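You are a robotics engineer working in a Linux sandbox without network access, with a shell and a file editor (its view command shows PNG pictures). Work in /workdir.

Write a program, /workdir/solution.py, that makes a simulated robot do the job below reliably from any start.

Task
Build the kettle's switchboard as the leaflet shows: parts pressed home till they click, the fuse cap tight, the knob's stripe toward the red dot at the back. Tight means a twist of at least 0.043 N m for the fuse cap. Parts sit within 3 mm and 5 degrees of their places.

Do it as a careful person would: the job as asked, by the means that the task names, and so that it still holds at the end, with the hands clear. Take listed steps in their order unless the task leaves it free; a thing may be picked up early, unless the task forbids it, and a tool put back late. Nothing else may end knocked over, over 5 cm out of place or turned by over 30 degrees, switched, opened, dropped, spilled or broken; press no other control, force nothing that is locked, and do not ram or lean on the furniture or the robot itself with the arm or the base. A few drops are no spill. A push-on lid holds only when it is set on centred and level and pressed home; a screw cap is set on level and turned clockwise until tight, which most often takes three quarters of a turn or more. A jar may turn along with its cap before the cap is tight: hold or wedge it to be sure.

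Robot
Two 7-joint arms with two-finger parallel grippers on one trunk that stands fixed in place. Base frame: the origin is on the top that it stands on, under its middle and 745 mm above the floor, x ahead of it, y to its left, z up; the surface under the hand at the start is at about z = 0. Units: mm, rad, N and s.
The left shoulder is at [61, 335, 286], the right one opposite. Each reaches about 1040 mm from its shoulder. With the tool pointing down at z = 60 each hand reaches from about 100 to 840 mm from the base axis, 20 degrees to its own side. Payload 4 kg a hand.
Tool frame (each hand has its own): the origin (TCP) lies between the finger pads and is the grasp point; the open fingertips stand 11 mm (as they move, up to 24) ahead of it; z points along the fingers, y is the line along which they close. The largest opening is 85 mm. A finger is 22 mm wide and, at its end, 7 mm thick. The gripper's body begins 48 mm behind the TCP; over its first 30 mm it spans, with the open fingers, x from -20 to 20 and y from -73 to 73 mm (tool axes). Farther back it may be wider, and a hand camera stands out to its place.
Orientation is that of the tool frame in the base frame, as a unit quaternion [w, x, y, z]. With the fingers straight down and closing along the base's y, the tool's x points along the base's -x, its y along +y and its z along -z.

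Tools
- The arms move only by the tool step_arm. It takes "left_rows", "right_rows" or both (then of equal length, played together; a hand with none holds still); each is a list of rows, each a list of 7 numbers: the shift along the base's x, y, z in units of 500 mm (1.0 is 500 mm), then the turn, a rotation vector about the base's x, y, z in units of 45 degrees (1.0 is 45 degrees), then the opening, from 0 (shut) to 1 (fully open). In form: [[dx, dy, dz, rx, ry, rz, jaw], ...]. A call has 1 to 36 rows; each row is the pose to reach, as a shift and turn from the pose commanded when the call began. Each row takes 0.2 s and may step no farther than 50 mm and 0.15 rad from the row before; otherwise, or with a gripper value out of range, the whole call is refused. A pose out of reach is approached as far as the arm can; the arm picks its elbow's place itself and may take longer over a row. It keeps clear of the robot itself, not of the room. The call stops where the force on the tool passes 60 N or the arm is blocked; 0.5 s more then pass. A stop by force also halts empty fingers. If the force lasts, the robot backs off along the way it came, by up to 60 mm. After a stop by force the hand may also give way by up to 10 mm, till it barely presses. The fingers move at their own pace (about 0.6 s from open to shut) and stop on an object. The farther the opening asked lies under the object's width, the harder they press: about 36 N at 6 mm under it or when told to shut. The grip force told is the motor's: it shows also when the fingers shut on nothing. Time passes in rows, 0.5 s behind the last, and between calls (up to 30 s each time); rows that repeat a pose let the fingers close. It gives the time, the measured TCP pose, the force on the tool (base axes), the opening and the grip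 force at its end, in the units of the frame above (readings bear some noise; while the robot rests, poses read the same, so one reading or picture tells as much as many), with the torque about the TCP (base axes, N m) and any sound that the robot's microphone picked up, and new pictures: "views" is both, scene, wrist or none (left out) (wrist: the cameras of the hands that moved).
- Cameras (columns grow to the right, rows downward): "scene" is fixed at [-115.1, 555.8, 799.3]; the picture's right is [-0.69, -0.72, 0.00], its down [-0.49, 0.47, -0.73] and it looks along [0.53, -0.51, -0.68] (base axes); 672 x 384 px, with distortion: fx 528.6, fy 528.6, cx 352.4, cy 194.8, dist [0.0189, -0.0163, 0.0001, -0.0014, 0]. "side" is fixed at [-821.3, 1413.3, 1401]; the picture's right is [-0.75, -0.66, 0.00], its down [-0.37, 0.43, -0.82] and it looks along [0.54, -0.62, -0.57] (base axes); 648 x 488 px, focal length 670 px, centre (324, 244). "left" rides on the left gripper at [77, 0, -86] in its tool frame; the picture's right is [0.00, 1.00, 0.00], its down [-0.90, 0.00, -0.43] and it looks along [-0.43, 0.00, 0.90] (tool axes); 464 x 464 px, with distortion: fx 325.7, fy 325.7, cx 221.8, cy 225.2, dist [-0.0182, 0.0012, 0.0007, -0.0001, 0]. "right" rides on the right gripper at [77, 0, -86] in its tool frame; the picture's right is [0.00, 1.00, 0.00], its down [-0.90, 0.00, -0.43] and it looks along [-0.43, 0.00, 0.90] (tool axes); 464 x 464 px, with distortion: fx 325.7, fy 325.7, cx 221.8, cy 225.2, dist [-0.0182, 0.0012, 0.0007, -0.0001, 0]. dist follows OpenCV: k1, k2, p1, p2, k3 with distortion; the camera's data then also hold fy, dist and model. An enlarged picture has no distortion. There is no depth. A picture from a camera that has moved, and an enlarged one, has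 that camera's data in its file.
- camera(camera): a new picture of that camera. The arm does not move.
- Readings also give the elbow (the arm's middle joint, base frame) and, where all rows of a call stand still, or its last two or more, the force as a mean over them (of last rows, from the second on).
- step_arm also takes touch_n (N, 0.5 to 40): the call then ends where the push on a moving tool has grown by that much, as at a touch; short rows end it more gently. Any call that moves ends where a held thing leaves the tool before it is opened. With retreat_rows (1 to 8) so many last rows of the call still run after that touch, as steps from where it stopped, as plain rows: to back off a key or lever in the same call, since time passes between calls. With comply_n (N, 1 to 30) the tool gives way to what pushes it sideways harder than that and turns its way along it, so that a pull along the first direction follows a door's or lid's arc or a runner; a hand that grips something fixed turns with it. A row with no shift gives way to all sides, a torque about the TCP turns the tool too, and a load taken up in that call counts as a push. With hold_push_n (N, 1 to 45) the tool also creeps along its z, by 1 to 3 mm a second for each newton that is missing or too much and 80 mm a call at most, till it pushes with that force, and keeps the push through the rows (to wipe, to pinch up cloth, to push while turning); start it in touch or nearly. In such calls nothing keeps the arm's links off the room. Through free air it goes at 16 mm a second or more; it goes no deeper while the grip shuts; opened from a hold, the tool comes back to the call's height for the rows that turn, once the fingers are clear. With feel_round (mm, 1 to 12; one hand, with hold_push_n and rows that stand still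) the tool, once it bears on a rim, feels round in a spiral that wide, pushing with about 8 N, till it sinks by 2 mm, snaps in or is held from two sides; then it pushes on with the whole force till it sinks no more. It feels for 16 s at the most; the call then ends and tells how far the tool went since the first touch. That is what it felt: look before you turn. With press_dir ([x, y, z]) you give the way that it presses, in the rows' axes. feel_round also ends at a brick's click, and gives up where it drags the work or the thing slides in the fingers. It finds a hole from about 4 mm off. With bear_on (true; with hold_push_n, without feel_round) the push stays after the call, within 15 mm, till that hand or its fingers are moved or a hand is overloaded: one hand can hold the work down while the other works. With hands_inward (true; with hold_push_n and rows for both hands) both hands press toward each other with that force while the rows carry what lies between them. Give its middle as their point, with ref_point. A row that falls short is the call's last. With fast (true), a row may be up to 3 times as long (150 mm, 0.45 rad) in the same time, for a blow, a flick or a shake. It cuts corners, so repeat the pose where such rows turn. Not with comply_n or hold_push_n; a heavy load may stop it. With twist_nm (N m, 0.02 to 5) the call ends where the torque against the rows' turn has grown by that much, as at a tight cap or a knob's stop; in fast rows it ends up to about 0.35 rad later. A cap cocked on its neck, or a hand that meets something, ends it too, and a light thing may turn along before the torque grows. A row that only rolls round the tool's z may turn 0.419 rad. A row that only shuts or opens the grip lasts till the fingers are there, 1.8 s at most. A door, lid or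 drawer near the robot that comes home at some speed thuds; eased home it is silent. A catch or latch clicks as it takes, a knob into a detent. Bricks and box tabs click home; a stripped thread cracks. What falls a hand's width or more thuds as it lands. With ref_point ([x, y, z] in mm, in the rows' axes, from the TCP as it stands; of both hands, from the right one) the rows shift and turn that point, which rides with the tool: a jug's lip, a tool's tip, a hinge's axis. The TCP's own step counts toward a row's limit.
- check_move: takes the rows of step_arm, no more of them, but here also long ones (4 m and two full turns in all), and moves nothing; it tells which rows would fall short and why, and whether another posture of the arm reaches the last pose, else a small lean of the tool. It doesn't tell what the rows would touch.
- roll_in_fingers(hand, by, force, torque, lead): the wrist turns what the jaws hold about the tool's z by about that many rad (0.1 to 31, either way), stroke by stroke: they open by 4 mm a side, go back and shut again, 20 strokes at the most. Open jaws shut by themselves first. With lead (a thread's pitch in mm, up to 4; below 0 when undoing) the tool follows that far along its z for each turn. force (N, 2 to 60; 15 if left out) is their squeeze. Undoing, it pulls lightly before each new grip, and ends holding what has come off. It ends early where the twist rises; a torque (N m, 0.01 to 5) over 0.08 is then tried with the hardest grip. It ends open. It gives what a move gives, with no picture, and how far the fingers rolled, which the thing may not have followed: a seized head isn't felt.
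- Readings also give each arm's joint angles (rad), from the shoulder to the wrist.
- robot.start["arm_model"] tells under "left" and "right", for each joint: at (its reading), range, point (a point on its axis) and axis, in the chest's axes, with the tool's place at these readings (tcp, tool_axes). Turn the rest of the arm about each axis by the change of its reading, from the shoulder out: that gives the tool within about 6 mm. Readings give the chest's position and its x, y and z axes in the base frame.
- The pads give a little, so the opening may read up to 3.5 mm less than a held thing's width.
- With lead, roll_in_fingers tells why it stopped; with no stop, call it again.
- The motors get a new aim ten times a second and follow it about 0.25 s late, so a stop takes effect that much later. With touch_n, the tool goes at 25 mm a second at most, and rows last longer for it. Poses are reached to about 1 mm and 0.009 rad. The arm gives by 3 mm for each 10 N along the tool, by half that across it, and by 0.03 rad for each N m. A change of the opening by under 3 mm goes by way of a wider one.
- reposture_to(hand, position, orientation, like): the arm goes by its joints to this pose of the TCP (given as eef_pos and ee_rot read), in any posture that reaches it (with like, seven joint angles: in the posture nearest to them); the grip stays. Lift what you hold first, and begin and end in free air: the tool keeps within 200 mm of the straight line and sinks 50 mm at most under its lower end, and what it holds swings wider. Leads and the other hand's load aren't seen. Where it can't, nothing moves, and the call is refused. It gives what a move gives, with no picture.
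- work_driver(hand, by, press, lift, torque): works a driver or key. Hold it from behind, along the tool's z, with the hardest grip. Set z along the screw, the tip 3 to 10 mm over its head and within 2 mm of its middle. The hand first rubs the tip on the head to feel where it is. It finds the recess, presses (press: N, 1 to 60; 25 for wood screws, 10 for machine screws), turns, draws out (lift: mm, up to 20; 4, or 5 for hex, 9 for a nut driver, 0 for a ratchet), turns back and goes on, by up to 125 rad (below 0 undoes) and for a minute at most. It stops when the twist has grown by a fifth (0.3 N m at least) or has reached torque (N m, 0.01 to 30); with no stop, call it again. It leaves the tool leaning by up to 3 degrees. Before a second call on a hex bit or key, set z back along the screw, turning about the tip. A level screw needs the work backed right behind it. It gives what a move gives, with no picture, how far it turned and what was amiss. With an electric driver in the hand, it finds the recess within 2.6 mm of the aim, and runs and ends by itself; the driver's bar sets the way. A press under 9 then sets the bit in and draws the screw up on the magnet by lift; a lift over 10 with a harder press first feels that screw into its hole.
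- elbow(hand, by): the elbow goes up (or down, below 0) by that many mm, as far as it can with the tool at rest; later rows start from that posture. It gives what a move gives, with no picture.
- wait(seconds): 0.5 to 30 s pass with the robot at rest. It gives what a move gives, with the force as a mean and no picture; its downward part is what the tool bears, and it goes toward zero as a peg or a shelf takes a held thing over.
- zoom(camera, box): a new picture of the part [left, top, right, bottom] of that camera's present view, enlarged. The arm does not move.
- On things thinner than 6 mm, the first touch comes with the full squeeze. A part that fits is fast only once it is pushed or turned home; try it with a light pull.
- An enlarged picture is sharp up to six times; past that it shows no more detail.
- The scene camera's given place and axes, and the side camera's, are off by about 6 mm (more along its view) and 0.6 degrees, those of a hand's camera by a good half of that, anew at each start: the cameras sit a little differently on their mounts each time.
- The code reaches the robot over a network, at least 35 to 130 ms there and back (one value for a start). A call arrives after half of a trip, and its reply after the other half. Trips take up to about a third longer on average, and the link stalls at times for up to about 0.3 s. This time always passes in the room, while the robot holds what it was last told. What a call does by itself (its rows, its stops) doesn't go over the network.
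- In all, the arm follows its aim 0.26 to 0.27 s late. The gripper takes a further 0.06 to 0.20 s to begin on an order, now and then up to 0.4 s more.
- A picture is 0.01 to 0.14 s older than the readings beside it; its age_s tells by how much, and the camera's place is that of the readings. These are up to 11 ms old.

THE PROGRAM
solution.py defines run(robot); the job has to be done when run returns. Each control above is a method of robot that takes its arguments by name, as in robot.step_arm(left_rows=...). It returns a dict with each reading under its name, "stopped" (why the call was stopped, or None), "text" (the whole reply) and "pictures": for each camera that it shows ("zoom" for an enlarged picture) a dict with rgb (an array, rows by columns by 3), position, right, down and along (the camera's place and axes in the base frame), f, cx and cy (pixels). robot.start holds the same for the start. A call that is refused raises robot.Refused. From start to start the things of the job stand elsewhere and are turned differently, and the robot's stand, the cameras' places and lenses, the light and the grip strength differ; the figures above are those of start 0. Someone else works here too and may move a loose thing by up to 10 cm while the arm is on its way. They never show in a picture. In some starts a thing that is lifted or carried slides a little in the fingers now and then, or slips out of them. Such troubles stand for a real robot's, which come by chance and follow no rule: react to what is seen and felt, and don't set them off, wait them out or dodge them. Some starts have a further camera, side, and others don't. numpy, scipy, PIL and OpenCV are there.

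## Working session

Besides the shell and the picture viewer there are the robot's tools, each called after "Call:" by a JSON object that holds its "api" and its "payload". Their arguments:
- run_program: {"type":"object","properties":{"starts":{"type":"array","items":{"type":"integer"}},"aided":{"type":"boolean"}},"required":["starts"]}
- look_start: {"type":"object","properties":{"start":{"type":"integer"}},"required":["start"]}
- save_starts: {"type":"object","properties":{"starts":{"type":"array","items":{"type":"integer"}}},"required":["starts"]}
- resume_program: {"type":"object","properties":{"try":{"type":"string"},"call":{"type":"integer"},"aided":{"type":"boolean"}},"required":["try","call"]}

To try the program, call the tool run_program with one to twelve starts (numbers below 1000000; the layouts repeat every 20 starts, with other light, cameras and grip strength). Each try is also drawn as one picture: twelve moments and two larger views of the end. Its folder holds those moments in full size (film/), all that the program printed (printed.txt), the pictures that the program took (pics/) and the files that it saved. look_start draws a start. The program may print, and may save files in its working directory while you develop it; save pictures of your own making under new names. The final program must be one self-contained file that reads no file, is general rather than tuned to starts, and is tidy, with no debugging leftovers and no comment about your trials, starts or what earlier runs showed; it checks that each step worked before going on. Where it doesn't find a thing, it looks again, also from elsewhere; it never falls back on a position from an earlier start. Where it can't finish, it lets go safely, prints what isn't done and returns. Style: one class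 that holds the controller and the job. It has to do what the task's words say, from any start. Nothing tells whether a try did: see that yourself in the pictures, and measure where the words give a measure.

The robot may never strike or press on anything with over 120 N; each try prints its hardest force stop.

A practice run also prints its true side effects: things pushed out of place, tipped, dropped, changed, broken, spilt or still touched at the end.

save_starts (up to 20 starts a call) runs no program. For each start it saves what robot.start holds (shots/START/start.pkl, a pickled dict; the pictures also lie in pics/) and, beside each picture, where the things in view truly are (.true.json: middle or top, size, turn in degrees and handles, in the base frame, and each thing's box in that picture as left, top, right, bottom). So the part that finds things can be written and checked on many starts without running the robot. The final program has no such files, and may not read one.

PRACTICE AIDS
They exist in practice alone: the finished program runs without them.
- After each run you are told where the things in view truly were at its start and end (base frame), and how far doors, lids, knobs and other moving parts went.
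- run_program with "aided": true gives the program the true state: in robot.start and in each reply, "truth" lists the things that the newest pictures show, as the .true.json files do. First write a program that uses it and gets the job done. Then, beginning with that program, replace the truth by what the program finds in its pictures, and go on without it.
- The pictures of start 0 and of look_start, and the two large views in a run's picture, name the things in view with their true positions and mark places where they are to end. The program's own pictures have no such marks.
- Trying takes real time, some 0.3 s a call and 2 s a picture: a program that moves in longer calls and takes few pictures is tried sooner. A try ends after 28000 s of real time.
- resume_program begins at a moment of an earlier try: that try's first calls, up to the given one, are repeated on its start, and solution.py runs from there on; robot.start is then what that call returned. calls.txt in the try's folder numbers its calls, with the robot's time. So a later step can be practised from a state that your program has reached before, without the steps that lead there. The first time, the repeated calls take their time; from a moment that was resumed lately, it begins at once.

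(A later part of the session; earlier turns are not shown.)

```bash
cd /workdir; cat src/c1_pictures.py src/c2_find.py
```

```text
# ---------------------------------------------------------------- pictures

def make_view(picture, hand, tcp, mount):
    """A hand camera's picture, with the tool's pose and the camera's."""
    u, _, vt = np.linalg.svd(np.c_[picture["right"], picture["down"], picture["along"]])
    tool = pose(u @ vt @ CAMERA_IN_TOOL[:3, :3].T, tcp)
    rgb = np.ascontiguousarray(picture["rgb"])
    tone = cv2.GaussianBlur(rgb.astype(np.float32), (0, 0), 0.8)
    return SimpleNamespace(rgb=rgb, tone=tone, hand=hand, tool=tool, T=tool @ mount, f=float(picture["f"]),
                           centre=np.array([picture["cx"], picture["cy"]], float), size=np.array(rgb.shape[1::-1]),
                           robot_depth=np.full(rgb.shape[:2], 1e4, np.float32))


def project(view, points):
    local = (np.asarray(points, float) - view.T[:3, 3]) @ view.T[:3, :3]
    depth = np.maximum(local[..., 2:], 1.0)
    return view.centre + view.f * local[..., :2] / depth, depth[..., 0]


def sight_lines(view, pixels):
    pixels = np.asarray(pixels, float)
    local = np.concatenate([(pixels - view.centre) / view.f, np.ones(pixels.shape[:-1] + (1,))], -1)
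    return unit(local @ view.T[:3, :3].T)


def on_level(view, pixels, z):
    rays = sight_lines(view, pixels)
    return view.T[:3, 3] + rays * ((z - view.T[2, 3]) / np.minimum(rays[..., 2:], -0.05))


def in_picture(view, pixels, margin=2):
    return ((pixels >= margin) & (pixels <= view.size - 1 - margin)).all(-1)


def sample(image, pixels):
    grid = np.ascontiguousarray(pixels, np.float32).reshape(len(pixels), -1, 2)
    values = cv2.remap(image, grid, None, cv2.INTER_LINEAR, borderMode=cv2.BORDER_REPLICATE)
    return values.reshape(pixels.shape[:-1] + image.shape[2:])


def mask_robot(view, spheres, margin):
    """Note for each pixel how near the camera the robot's own body is."""
    view.robot_depth[max(0, int(view.centre[1] + 0.58 * view.f)):] = 0
    local = (spheres[:, :3] - view.T[:3, 3]) @ view.T[:3, :3]
    for centre, radius in sorted(zip(local, spheres[:, 3] * 1.06 + margin), key=lambda item: -item[0][2]):
        distance = np.linalg.norm(centre)
        if distance > 1.2 * radius:
            side = unit(np.cross(centre, EX + 0.3 * EY))
            rim = centre + ring(2 * radius * distance / np.sqrt(distance ** 2 - radius ** 2), 0, sides=12)[:, :2] @ [
                side, np.cross(unit(centre), side)]
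            if rim[:, 2].min() > 5:
                pixels = np.clip(view.centre + view.f * rim[:, :2] / rim[:, 2:], -2e4, 2e4)
                cv2.fillConvexPoly(view.robot_depth, np.round(pixels).astype(np.int32), float(centre[2] - radius))


def in_sight(view, points, screens=()):
    pixels, depth = project(view, points)
    column, row = np.clip(np.round(pixels), 0, view.size - 1).astype(int).T
    return (in_picture(view, pixels, 3) & (depth < view.robot_depth[row, column])
            & ~hidden(points, view.T[:3, 3], screens, 0.0))


def facing_edges(shape, eye):
    """The edge samples that show from the eye (in the shape's axes), and how plain each should be."""
    rays = eye - shape.points
    first, second = (rays * shape.first).sum(1) > 0, (rays * shape.second).sum(1) > 0
    index = np.flatnonzero(np.where(shape.rounded, first ^ second, first | second))
    index = index[~hidden(shape.points[index], eye, shape.planes)]
    return index, np.where((first ^ second)[index] | shape.mark[index], 1.0, 0.4)


def seen_edges(shape, T, view, screens=()):
    index, plain = facing_edges(shape, apply(inverse(T), view.T[:3, 3]))
    keep = in_sight(view, apply(T, shape.points[index]), screens)
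    return index[keep], plain[keep]


def match_edges(shape, T, view, index, reach):
    """Look across each predicted edge, up to reach mm, for the likeliest edge in the picture."""
    world = apply(T, shape.points[index])
    pixels, depth = project(view, world)
    along = project(view, world + 0.1 * shape.tangents[index] @ T[:3, :3].T)[0] - pixels
    scale = view.f / np.median(depth)
    weight = shape.length[index] * np.minimum(1, np.linalg.norm(along, axis=1) / (0.1 * scale))
    along = unit(along)
    across = along[:, ::-1] * (-1, 1)
    span = int(np.ceil(reach * scale)) + 2
    steps = np.arange(-span - 1, span + 2)
    grid = (pixels[:, None, None] + steps[:, None, None] * across[:, None, None]
            + np.array([-1.5, 0, 1.5])[:, None] * along[:, None, None])
    tone = sample(view.tone, grid)
    profile = tone.mean(2)
    slope = np.linalg.norm(profile[:, 2:] - profile[:, :-2], axis=2) / 2
    drift = np.linalg.norm(tone[:, 1:-1, 2] - tone[:, 1:-1, 0], axis=2) / 3
    inner = slope[:, 1:-1]
    peak = (inner >= slope[:, :-2]) & (inner > slope[:, 2:]) & (drift[:, 1:-1] < 0.7 * inner)
    contrast = inner ** 2 * 64 / (profile[:, 2:-2].mean(2) + 6)
    strength = peak * contrast / (contrast + 25)
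    best = (strength * np.exp(-0.5 * (steps[2:-2] / (0.6 * span)) ** 2)).argmax(1)
    rows = np.arange(len(best))
    before, at, after = (slope[rows, best + k] for k in range(3))
    offset = steps[2:-2][best] + np.clip(0.5 * (before - after) / np.minimum(before - 2 * at + after, -1e-6), -0.5, 0.5)
    return SimpleNamespace(world=world, pixels=pixels, across=across, offset=offset, depth=depth, scale=scale,
                           strength=strength[rows, best], weight=weight, index=index)


FREE, RESTING, LEVEL = (0.02,) * 6, (0.15, 0.15, 0.15, 0.02, 0.02, 1.5), (1e3, 1e3, 0.02, 0.02, 0.02, 1e3)


def fit_pose(shape, T, views, reaches=(3, 2, 1.2, 0.8, 0.5), stiffness=FREE, screens=(), axes=np.eye(3), start=None):
    """Move a shape till its edges lie on those in the views; stiffness holds back its turn and shift in these axes."""
    start = T if start is None else start
    spring = np.kron(np.eye(2), axes) * np.array(stiffness, float) * (20, 20, 20, 1, 1, 1)
    spring = spring @ spring.T
    for reach in reaches:
        middle = apply(T, shape.middle)
        slopes, errors, weights = [], [], []
        for view in views:
            index, plain = seen_edges(shape, T, view, screens)
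            if len(index) > 2:
                m = match_edges(shape, T, view, index, reach)
                slant = ((m.pixels - view.centre) * m.across).sum(1) / view.f
                push = np.c_[m.across, -slant] @ view.T[:3, :3].T
                slopes.append(np.c_[np.cross(m.world - middle, push), push])
                errors.append(m.offset * m.depth / view.f)
                weights.append(m.strength * m.weight * np.sqrt(plain) * min(1, m.scale / 4))
        if not slopes:
            break
        J, error, weight = np.vstack(slopes), np.concatenate(errors), np.concatenate(weights)
        gone = np.r_[rotvec(T[:3, :3] @ start[:3, :3].T), middle - apply(start, shape.middle)]
        step = np.zeros(6)
        for width in (0.6, 0.4, 0.25, 0.2):
            w = weight / (1 + ((error - J @ step) / (width * reach)) ** 2) ** 2
            step = np.linalg.solve(J.T @ (J * w[:, None]) + spring + np.diag((40, 40, 40, 0.1, 0.1, 0.1)),
                                   J.T @ (w * error) - spring @ gone)
        T = about(middle, twist(step)) @ T
    return T


def edge_support(shape, T, views, tolerance=0.35, screens=()):
    """The share of the predicted edges that the views confirm, and the length that was looked at."""
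    found = total = 0.0
    for view in views:
        index, plain = seen_edges(shape, T, view, screens)
        if len(index) > 2:
            m = match_edges(shape, T, view, index, tolerance)
            width = max(tolerance * m.scale, 0.8)
            found += (m.weight * plain * m.strength * np.exp(-0.5 * (m.offset / width) ** 2)).sum()
            total += (m.weight * plain).sum()
    return found / (total + 1e-6), total


def best_fit(shape, guesses, views, reaches, stiffness=FREE, screens=()):
    """Of the fits from several guesses the one that the views confirm best, and how well."""
    fits = [fit_pose(shape, T, views, reaches[:3], stiffness, screens) for T in guesses]
    T = max(fits, key=lambda T: edge_support(shape, T, views, reaches[2], screens)[0])
    T = fit_pose(shape, T, views, reaches[2:], stiffness, screens)
    return T, edge_support(shape, T, views, reaches[-1], screens)[0]


def around(T, step):
    return [shift(step * i, step * k) @ T for i, k in ((0, 0), (1, 1), (1, -1), (-1, 1), (-1, -1))]


def calibrate(views, mounts, case):
    """The cameras' mounts and the pose of the case that agree with all these views of it."""
    seen = []
    for view in views:
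        T, support = best_fit(CASE, around(case, 5), [view], (8, 5, 3, 2, 1.2, 0.8, 0.6), (8, 8, 0.1, 0.02, 0.02, 0.1))
        index, plain = seen_edges(CASE, T, view)
        if support > 0.3 and len(index) > 100:
            seen.append((view, match_edges(CASE, T, view, index, 0.6), np.sqrt(plain)))

    def unpack(p):
        return ({hand: mounts[hand] @ twist(p[6 * i:6 * i + 6] / (100, 100, 100, 1, 1, 1)) for i, hand in enumerate(HANDS)},
                case @ shift(*p[12:14]) @ turn(EZ, p[14]))

    def errors(p):
        new_mounts, new_case = unpack(p)
        parts = [0.02 * p]
        for view, m, plain in seen:
            moved = SimpleNamespace(T=view.tool @ new_mounts[view.hand], f=view.f, centre=view.centre)
            miss = ((project(moved, apply(new_case, CASE.points[m.index]))[0] - m.pixels) * m.across).sum(1) - m.offset
            parts.append(miss / m.scale * plain * np.sqrt(m.strength * m.weight / 3))
        return np.concatenate(parts)

    rough = least_squares(errors, np.zeros(15)).x
    return *unpack(least_squares(errors, rough, loss="soft_l1", f_scale=0.2).x), [view.hand for view, _, _ in seen]
# ---------------------------------------------------------------- finding things by their colours and edges

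# colour: share, then the means and the spreads of log red / green, log green / blue and log brightness, against the mat's
PALETTE = {
    "black": ((.35, .28, -.14, -.15, .03, .04, .35), (.25, .09, .07, -1.45, .1, .08, .3), (.2, .5, .32, -1.15, .08, .13, .28),
              (.2, .28, -.01, -1.05, .08, .07, .4)),
    "white": ((.7, .28, -.13, .95, .03, .04, .16), (.15, .29, -.07, .65, .03, .04, .2), (.15, .3, 0, .05, .07, .07, .45)),
    "grey": ((.8, .255, -.16, .5, .025, .035, .2), (.2, .26, -.05, -.35, .08, .07, .4)),
    "red": ((.4, 1.37, -.03, -.14, .12, .05, .2), (.3, 1.05, -.12, .27, .15, .04, .2), (.2, 1.4, .14, -.75, .25, .1, .25),
            (.1, .65, -.16, .65, .2, .04, .2)),
    "orange": ((.4, .78, .64, .17, .06, .17, .3), (.4, .85, 1.17, 0, .05, .33, .3), (.15, .64, .25, .55, .07, .14, .15),
               (.05, .4, -.1, .9, .1, .1, .15)),
    "green": ((.45, -.11, .32, .2, .04, .06, .22), (.35, -.09, .4, -.26, .09, .07, .25), (.2, 0, .2, .36, .07, .08, .28)),
    "steel": ((.5, .31, 0, 0, .05, .06, .35), (.4, .29, -.08, .5, .04, .05, .35), (.1, .15, 0, .1, .08, .05, .3)),
    "gold": ((.45, .43, .38, .43, .025, .08, .18), (.25, .39, .22, .6, .025, .09, .18), (.2, .42, .53, -.5, .07, .15, .25),
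             (.1, .31, .03, .7, .05, .2, .4)),
    "brown": ((.4, .65, .4, -.7, .04, .09, .33), (.35, .59, .23, -.4, .05, .08, .25), (.25, .48, .03, .06, .06, .08, .26)),
    "mat": ((.85, 0, 0, 0, .03, .03, .18), (.15, .01, .03, -.42, .035, .035, .2)),
    "wood": ((.45, .49, .25, .33, .03, .05, .16), (.35, .46, .19, .52, .03, .06, .16), (.15, .52, .3, .05, .035, .045, .24),
             (.05, .53, .32, -.35, .04, .05, .2), (.04, .15, .08, .05, .08, .04, .25), (.04, .33, .15, .15, .08, .05, .3))}
SHADES = (np.arange(-0.4, 1.9, 0.02), np.arange(-0.5, 1.7, 0.025), np.arange(-2.0, 1.5, 0.1))
VIEW_DIRECTIONS = spread_directions(150)
ORIENTATIONS = np.array([turn(EZ, yaw) @ leaning(up, EZ) for up in (EZ, -EZ, EX, -EX, EY, -EY, *spread_directions(60))
                         for yaw in range(0, 360, 18)])


def colour_table():
    """How well each colour explains each shade, from 0 to 1; and how surely the shade is that of a part."""
    density = np.zeros((len(COLOURS), *map(len, SHADES)), np.float32)
    for colour, lumps in PALETTE.items():
        for share, *lump in lumps:
            bells = [np.exp(-0.5 * ((axis - mean) / spread) ** 2) / spread for axis, mean, spread in zip(SHADES, lump, lump[3:])]
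            density[COLOURS.index(colour)] += share * np.einsum("i,j,k->ijk", *bells)
    density = density.reshape(len(COLOURS), -1)
    parts, ground = density[:COLOURS.index("gold")].max(0), density[COLOURS.index("mat"):].max(0)
    fits = (density + 0.01) / (density + 0.03 + np.maximum(0.03 * density.max(0), 0.4 * (ground - density)))
    mat, wood = fits[COLOURS.index("mat")].copy(), fits[COLOURS.index("wood")]
    fits[COLOURS.index("mat")], fits[COLOURS.index("print")] = (1 + mat - wood) / 2, 0.8 - 0.8 * np.maximum(mat, wood)
    fits[COLOURS.index("any")] = 0.6
    return fits, parts / (parts + 3 * ground + 0.1)


FITS, FOREGROUND = colour_table()


def mat_colour(view):
    pixels = view.tone[view.robot_depth > 500]
    red, green, blue = pixels.T
    pixels = pixels[(green > 1.04 * red) & (green > 1.1 * blue) & (green > 25)]
    return np.median(pixels, 0) if len(pixels) > 8000 else None


def read_shades(view, mat):
    logs = np.log(view.tone + 6) - np.log(mat + 6).astype(np.float32)
    features = (logs[..., 0] - logs[..., 1], logs[..., 1] - logs[..., 2], logs.mean(2))
    view.shade = np.ravel_multi_index([np.round((feature - axis[0]) / (axis[1] - axis[0])).astype(int)
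                                       for feature, axis in zip(features, SHADES)], [*map(len, SHADES)], mode="clip").astype(np.int32)
    view.unexplained, view.slants = view.robot_depth > 5000, None


def edge_nearness(view):
    """For each of six slants how near each pixel is to an edge of that slant, from 0 to 1."""
    if view.slants is None:
        coarse = min(1.0, 1.8 * view.T[2, 3] / view.f)
        root = np.sqrt(cv2.resize(view.tone, None, fx=coarse, fy=coarse, interpolation=cv2.INTER_AREA) + 6)
        right, down = cv2.Sobel(root, -1, 1, 0), cv2.Sobel(root, -1, 0, 1)
        slopes = [np.linalg.norm(right * np.cos(a) + down * np.sin(a), axis=2) for a in np.arange(6, dtype=np.float32) * np.pi / 6]
        sharp = [np.maximum(0, slopes[k - 3] - 1.5 * slopes[k]) ** 2 for k in range(6)]
        view.slants = np.array([cv2.resize(cv2.GaussianBlur(s / (s + 4), (0, 0), 1.2), view.size) for s in sharp])
    return view.slants


def silhouette(view, points, grow):
    """The pixels that a convex solid, grown by so many mm, covers."""
    mask = np.zeros(view.shade.shape, np.uint8)
    pixels, depth = project(view, points)
    hull = cv2.convexHull(np.clip(np.round(pixels), -2e4, 2e4).astype(np.int32))
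    cv2.fillConvexPoly(mask, hull, 1)
    cv2.polylines(mask, [hull], True, 1, int(np.clip(2 * grow * view.f / np.median(depth), 1, 80)))
    return mask > 0


def explain(view, things, grow=2.5):
    """Mark the pixels that the robot and the known things (by name: shape and pose) account for."""
    view.unexplained = view.robot_depth > 5000
    for name, (shape, T) in things.items():
< truncated 71 characters >60).any() or name in ("case", "leaflet"):
            pieces = {"leaflet": [(LEAFLET_ROOM, "any")], "board": [piece for piece in shape.solids if piece[1] == "any"],
                      "case": shape.solids + [(points, "any") for points, _, _ in shape.marks]}.get(name, shape.solids)
            for points, colour in pieces:
                covered = silhouette(view, apply(T, points), grow)
                if name == "case" and colour != "any":
                    covered[covered] = FITS[COLOURS.index(colour)][view.shade[covered]] > 0.2
                view.unexplained &= ~covered


def find_spots(view, board, level=20.0):
    """Patches in a part's colours that nothing known explains: their place, size and area in each colour."""
    scale = view.f / np.linalg.norm(on_level(view, view.size / 2, level) - view.T[:3, 3])
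    brush = np.ones((max(3, 2 * int(1.5 * scale) + 1),) * 2, np.uint8)
    mask = ((FOREGROUND[view.shade] > 0.5) & view.unexplained).astype(np.uint8)
    mask = cv2.morphologyEx(cv2.morphologyEx(mask, cv2.MORPH_OPEN, brush), cv2.MORPH_CLOSE, brush)
    count, labels = cv2.connectedComponents(mask)
    rim = cv2.dilate(np.pad(view.robot_depth < 5000, 1, constant_values=True).astype(np.uint8), brush)[1:-1, 1:-1]
    spots = []
    for label in range(1, count):
        rows, columns = np.nonzero(labels == label)
        places = on_level(view, np.c_[columns, rows], level)
        middle = on_level(view, (columns.mean(), rows.mean()), level)
        pixel_area = (project(view, middle)[1] / view.f) ** 2
        size = 2 * np.linalg.norm(places - middle, axis=1).max()
        on_board = apply(inverse(board), middle)[:2]
        if len(rows) * pixel_area > 50 and size < 190 and (TABLE_TOP[0] < on_board).all() and (on_board < TABLE_TOP[1]).all():
            areas = (FITS[:, view.shade[rows, columns]] > 0.6).sum(1) * pixel_area
            spots.append(SimpleNamespace(point=middle, size=size, view=view, area=len(rows) * pixel_area, areas=areas,
                                         ray=unit(middle - view.T[:3, 3]), whole=not rim[rows, columns].any()))
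    return spots


def height_map(things):
    """The height of whatever lies under a place, in cells of 3 mm."""
    heights = np.zeros((500, 700), np.float32)
    solids = [apply(T, points) for name, (shape, T) in things.items() if name != "leaflet" for points, _ in shape.solids]
    for points in sorted(solids, key=lambda points: points[:, 2].max()):
        hull = cv2.convexHull(np.round(points[:, 1::-1] / 3 + (350, 100)).astype(np.int32))
        cv2.fillConvexPoly(heights, hull, float(points[:, 2].max()))
    return heights


def height_under(heights, points):
    cells = np.clip(np.round(points[..., :2] / 3 + (100, 350)).astype(int), 0, np.array(heights.shape) - 1)
    return heights[cells[..., 0], cells[..., 1]]


def lift_needed(shape, poses, heights):
    """How far each of the poses has to rise to rest on what lies under it."""
    points = np.vstack([shape.corners[::1 + len(shape.corners) // 40], shape.skin[::1 + len(shape.skin) // 60]])
    world = points @ poses[:, :3, :3].transpose(0, 2, 1) + poses[:, None, :3, 3]
    return (height_under(heights, world) - world[..., 2]).max(1)


def facing(shape, poses, view):
    """The poses in the camera's axes, and for each the direction from which the camera sees the shape."""
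    if shape.skin_shown is None:
        eyes = shape.middle + 400 * VIEW_DIRECTIONS
        shape.skin_shown = np.array([~hidden(shape.skin, eye, shape.planes) for eye in eyes])
        shape.edges_shown = np.array([np.bincount(*facing_edges(shape, eye), len(shape.points)) for eye in eyes])
    local = (inverse(view.T) @ poses).astype(np.float32)
    return local, unit(-np.einsum("nij,ni->nj", local[:, :3, :3], local[:, :3, 3]) - shape.middle)


def sighted(view, local, points, weights):
    """For rows of poses and weighted points: pose and point numbers, places, pixel rows and columns, and weights."""
    which, index = np.nonzero(weights)
    places = (points.astype(np.float32) @ local[:, :3, :3].transpose(0, 2, 1) + local[:, None, :3, 3])[which, index]
    column, row = (np.float32(view.centre + 0.5) + view.f * places[:, :2] / np.maximum(places[:, 2:], 1)).astype(int).T
    inside = (column >= 0) & (column < view.size[0]) & (row >= 0) & (row < view.size[1])
    row, column = row * inside, column * inside
    return which, index, places, row, column, weights[which, index] * (inside & view.unexplained[row, column])


def colour_scores(shape, poses, views, samples):
    """For each pose the area that shows the right colour less the area that does not, and the area looked at."""
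    step = max(1, len(shape.skin) // (2 * samples))
    score, looked_at = np.zeros((2, len(poses)))
    for view in views:
        local, towards = facing(shape, poses, view)
        weights = np.maximum(0, towards @ shape.normals[::step].T) * shape.skin_shown[:, ::step][(towards @ VIEW_DIRECTIONS.T).argmax(1)]
        which, index, places, row, column, area = sighted(view, local, shape.skin[::step], weights * shape.area[::step] * step)
        area *= (view.T[2, 3] / np.maximum(places[:, 2], 50)) ** 2
        score += np.bincount(which, area * (2 * FITS[shape.colour[::step][index], view.shade[row, column]] - 1), len(poses))
        looked_at += np.bincount(which, area, len(poses))
    return score, looked_at


def rough_scores(shape, poses, views, samples):
    """For each pose how well colours and edges fit."""
    step = max(1, len(shape.points) // (4 * samples))
    score = colour_scores(shape, poses, views, samples)[0]
    for view in views:
        local, towards = facing(shape, poses, view)
        weights = (shape.edges_shown * shape.length)[:, ::step][(towards @ VIEW_DIRECTIONS.T).argmax(1)] * step
        which, index, places, row, column, length = sighted(view, local, shape.points[::step], weights)
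        along = (shape.tangents[::step].astype(np.float32) @ local[:, :3, :3].transpose(0, 2, 1))[which, index]
        right, down = (along[:, :2] - places[:, :2] * along[:, 2:] / np.maximum(places[:, 2:], 1)).T
        nearness = edge_nearness(view)[np.round(np.arctan2(down, right) * 6 / np.pi).astype(int) % 6, row, column]
        score += np.bincount(which, length * np.hypot(right, down) * 14 * (nearness - 0.15), len(poses))
    return score


def climb(shape, poses, views, steps, settle, samples):
    """Shake the poses by the given (keep, tries, turn, shift) steps and keep for each what scores best."""
    random = np.random.default_rng(0)
    scores = rough_scores(shape, poses, views, samples)
    for keep, tries, turn_by, shift_by in steps:
        poses = poses[np.argsort(-scores)[:keep]]
        shaken = np.repeat(poses, tries, 0)
        noise = random.normal(size=(len(shaken), 6)) * np.r_[np.radians(turn_by), shift_by]
        noise[::tries] = 0
        middles = shaken[:, :3, :3] @ shape.middle + shaken[:, :3, 3] + noise[:, 3:]
        shaken[:, :3, :3] = Rotation.from_rotvec(noise[:, :3]).as_matrix() @ shaken[:, :3, :3]
        shaken[:, :3, 3] = middles - shaken[:, :3, :3] @ shape.middle
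        shaken = settle(shaken)
        table = rough_scores(shape, shaken, views, samples).reshape(-1, tries)
        poses, scores = shaken[np.arange(len(table)) * tries + table.argmax(1)], table.max(1)
    return poses[np.argsort(-scores)]


def find_level(shape, guess, spread, views, screens=()):
    """A large thing that stands level within (mm, mm, degrees) of a guess: its pose and how well its edges fit."""
    offsets = np.random.default_rng(0).uniform(-1, 1, (600, 3)) * spread
    poses = np.array([guess] + [shift(x, y) @ guess @ turn(EZ, yaw) for x, y, yaw in offsets])
    steps = [(keep, 12, (0, 0, size / 4), (size, size, 0)) for keep, size in ((20, 16), (10, 10), (6, 6), (4, 4), (3, 3), (3, 2))]
    poses = climb(shape, poses, views, steps, lambda poses: poses, 1000)
    return best_fit(shape, [*poses[1:], *around(poses[0], 6)], views, (12, 7, 4, 3, 2, 1.5), LEVEL, screens)


def surroundings(things):
    """What a part may rest on and hide behind."""
    return SimpleNamespace(heights=height_map(things), screens=[planes for name, (shape, T) in things.items() if name != "board"
                                                                for planes in moved_planes(T, shape.planes)])


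def judge(part, T, views, scene):
    colour, area = (float(value[0]) for value in colour_scores(part.shape, T[None], views, 1000))
    support, length = edge_support(part.shape, T, views, 0.5, scene.screens)
    return SimpleNamespace(part=part, T=T, support=support, colour=colour / (area + 1e-6), area=area,
                           score=colour + 12 * length * (support - 0.2),
                           plausible=support > 0.36 and length > 30 and support + colour / (area + 1e-6) > 0.9)


def lookalikes(part, T):
    """Poses in which the part has much the same outline."""
    turns = [turn(EZ, angle) for angle in (range(0, 360, 20) if part.is_round else (0, 90, 180, 270))]
    if part.folds != 1:
        turns = turns[:1 if part.is_round else 2]
    if part.name in ("fuse cap", "timer knob", "fuse holder"):
        turns += [turn(EY, 180) @ R for R in turns]
    return [T @ about(part.shape.middle, R) for R in turns]


def refine(part, T, views, scene, reaches=(4, 2.5, 1.5, 1, 0.7)):
    """Fit a lying or standing part's edges; one that stands about upright is set right on what is under it."""
    found = judge(part, fit_pose(part.shape, T, views, reaches, RESTING, scene.screens), views, scene)
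    if tilt(found.T) < 14:
        middle = apply(found.T, part.shape.middle)
        upright = about(middle, leaning(found.T[:3, 2], EZ)) @ found.T
        lifts = height_under(scene.heights, middle + ring(10, 0, sides=4)) - upright[2, 3]
        lift, ray = min(lifts, key=abs), middle - views[0].T[:3, 3]
        if abs(lift) < 7:
            upright = shift(*ray * lift / min(ray[2], -50)) @ upright
            level = judge(part, fit_pose(part.shape, upright, views, reaches[1:], LEVEL, scene.screens), views, scene)
            if level.score > (0.75 if tilt(found.T) < 7 else 0.94) * found.score:
                return level
    return found


def group_spots(spots):
    """For each thing the two or three clearest patches that show it from different places."""
    groups = []
    for spot in sorted(spots, key=lambda spot: (not spot.whole, -spot.area)):
        group = min(groups, key=lambda group: np.linalg.norm(group[0].point - spot.point), default=None)
        if group is None or np.linalg.norm(group[0].point - spot.point) > max(20, 0.45 * group[0].size):
            groups.append([spot])
        elif spot.whole == group[0].whole and all(gap(spot.view.T, other.view.T)[0] > 20 for other in group):
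            group.append(spot)
    return [group[:3] for group in groups]


def rough_poses(part, spots, heights):
    """Poses in which the part's colours cover the patches well, no two leaning alike, and the best score."""
    shape, views = part.shape, [spot.view for spot in spots[:2]]
    ups = ORIENTATIONS[:, 2, :3]
    poses = ORIENTATIONS[(part.folds == 1) | ((ups[:, 0] > -0.01) & ((np.abs(ups[:, 1]) < 0.3) | (not part.is_round)))].copy()

    def settle(poses):
        poses[:, 2, 3] += lift_needed(shape, poses, heights)
        return poses

    poses[:, :3, 3] = spots[0].point - poses[:, :3, :3] @ shape.middle
    poses[:, :3, 3] += lift_needed(shape, poses, heights)[:, None] * spots[0].ray / spots[0].ray[2]
    wide = max(4.0, (spots[0].size - np.linalg.norm(shape.size)) / 2)
    steps = [(120, 6, 4, wide), (60, 8, 5, 3), (30, 12, 4, 2), (16, 16, 3, 1.2), (8, 24, 2, 0.7)]
    free = climb(shape, settle(poses), views, [(keep, tries, (a, a, a), (d, d, 0)) for keep, tries, a, d in steps], settle, 100)
    standing = climb(shape, poses[:20], views, [(keep // 4, 2 * tries, (0, 0, a), (d, d, 0)) for keep, tries, a, d in steps], settle, 100)
    guesses = []
    for T in free:
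        if len(guesses) < 3 and all(angle_between(T[2, :3], other[2, :3]) > 15 for other in guesses):
            guesses.append(T)
    guesses = np.array([*guesses, standing[0]])
    scores = rough_scores(shape, guesses, views, 200)
    return guesses[scores > 0.7 * scores.max()], scores.max()


def best_of(fits):
    return max(fits, key=lambda fit: fit.score)


def best_lookalike(found, views, scene):
    part = found.part
    poses = sorted(lookalikes(part, found.T)[1:], key=lambda T: -judge(part, T, views, scene).score)[:2]
    return best_of([found, *(refine(part, T, views, scene, (3, 2, 1.2, 0.7)) for T in poses)])


def recognise(names, spots, scene):
    """For each of the named parts that these patches could be, its best fit."""
    views = [spot.view for spot in spots]
    rough = {name: rough_poses(PARTS[name], spots, scene.heights) for name in names if could_be(PARTS[name], spots)}
    enough = max([0.2 * spots[0].area, *(0.6 * score for _, score in rough.values())])
    fits = {name: best_of(refine(PARTS[name], T, views, scene) for T in guesses)
            for name, (guesses, score) in rough.items() if score > enough}
    leader = fits and best_of(fits.values())
    for name, fit in fits.items():
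        if fit is not leader and np.allclose(fit.part.shape.size[:2], leader.part.shape.size[:2], atol=7):
            fit = best_of([fit, refine(fit.part, leader.T, views, scene)])
        fits[name] = best_lookalike(fit, views, scene)
    return fits


def could_be(part, spots):
    """Whether the patches show enough of the part's main colour."""
    colour = {"night light": "green", "fuse": "steel"}.get(part.name) or part.shape.solids[-1 if part.is_round else 1][1]
    return any(spot.areas[COLOURS.index(colour)] > min(0.15 * spot.area, 200) for spot in spots)


def identify(names, spots, scene):
    """Share the named parts out among the patches: the fits that are plausible, by name."""
    fits = [recognise(names, group, scene) for group in group_spots(spots)]
    scores = np.array([[fit[name].score if name in fit and fit[name].plausible else 0 for name in names] for fit in fits])
    pairs = zip(*linear_sum_assignment(scores, maximize=True)) if fits else ()
    return {names[k]: fits[i][names[k]] for i, k in pairs if scores[i, k] > 0.8 * scores[i].max()}


def find_frame(near, views, scene):
    """The cover frame, wherever it lies around a place."""
    def settle(poses):
        poses[:, 2, 3] += lift_needed(FRAME.shape, poses, scene.heights)
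        return poses

    offsets = np.random.default_rng(0).uniform(-1, 1, (4000, 3)) * (150, 150, 90)
    poses = np.array([near] + [shift(x, y) @ near @ turn(EZ, yaw) for x, y, yaw in offsets])
    steps = [(keep, 12, (size / 3, size / 3, size / 3), (size, size, 0)) for keep, size in ((80, 12), (40, 8), (20, 5), (10, 3), (5, 2))]
    poses = climb(FRAME.shape, settle(poses), views, steps, settle, 200)
    return best_of(refine(FRAME, T, views, scene, (8, 5, 3, 2, 1.2)) for T in (near, *poses[:3]))
```

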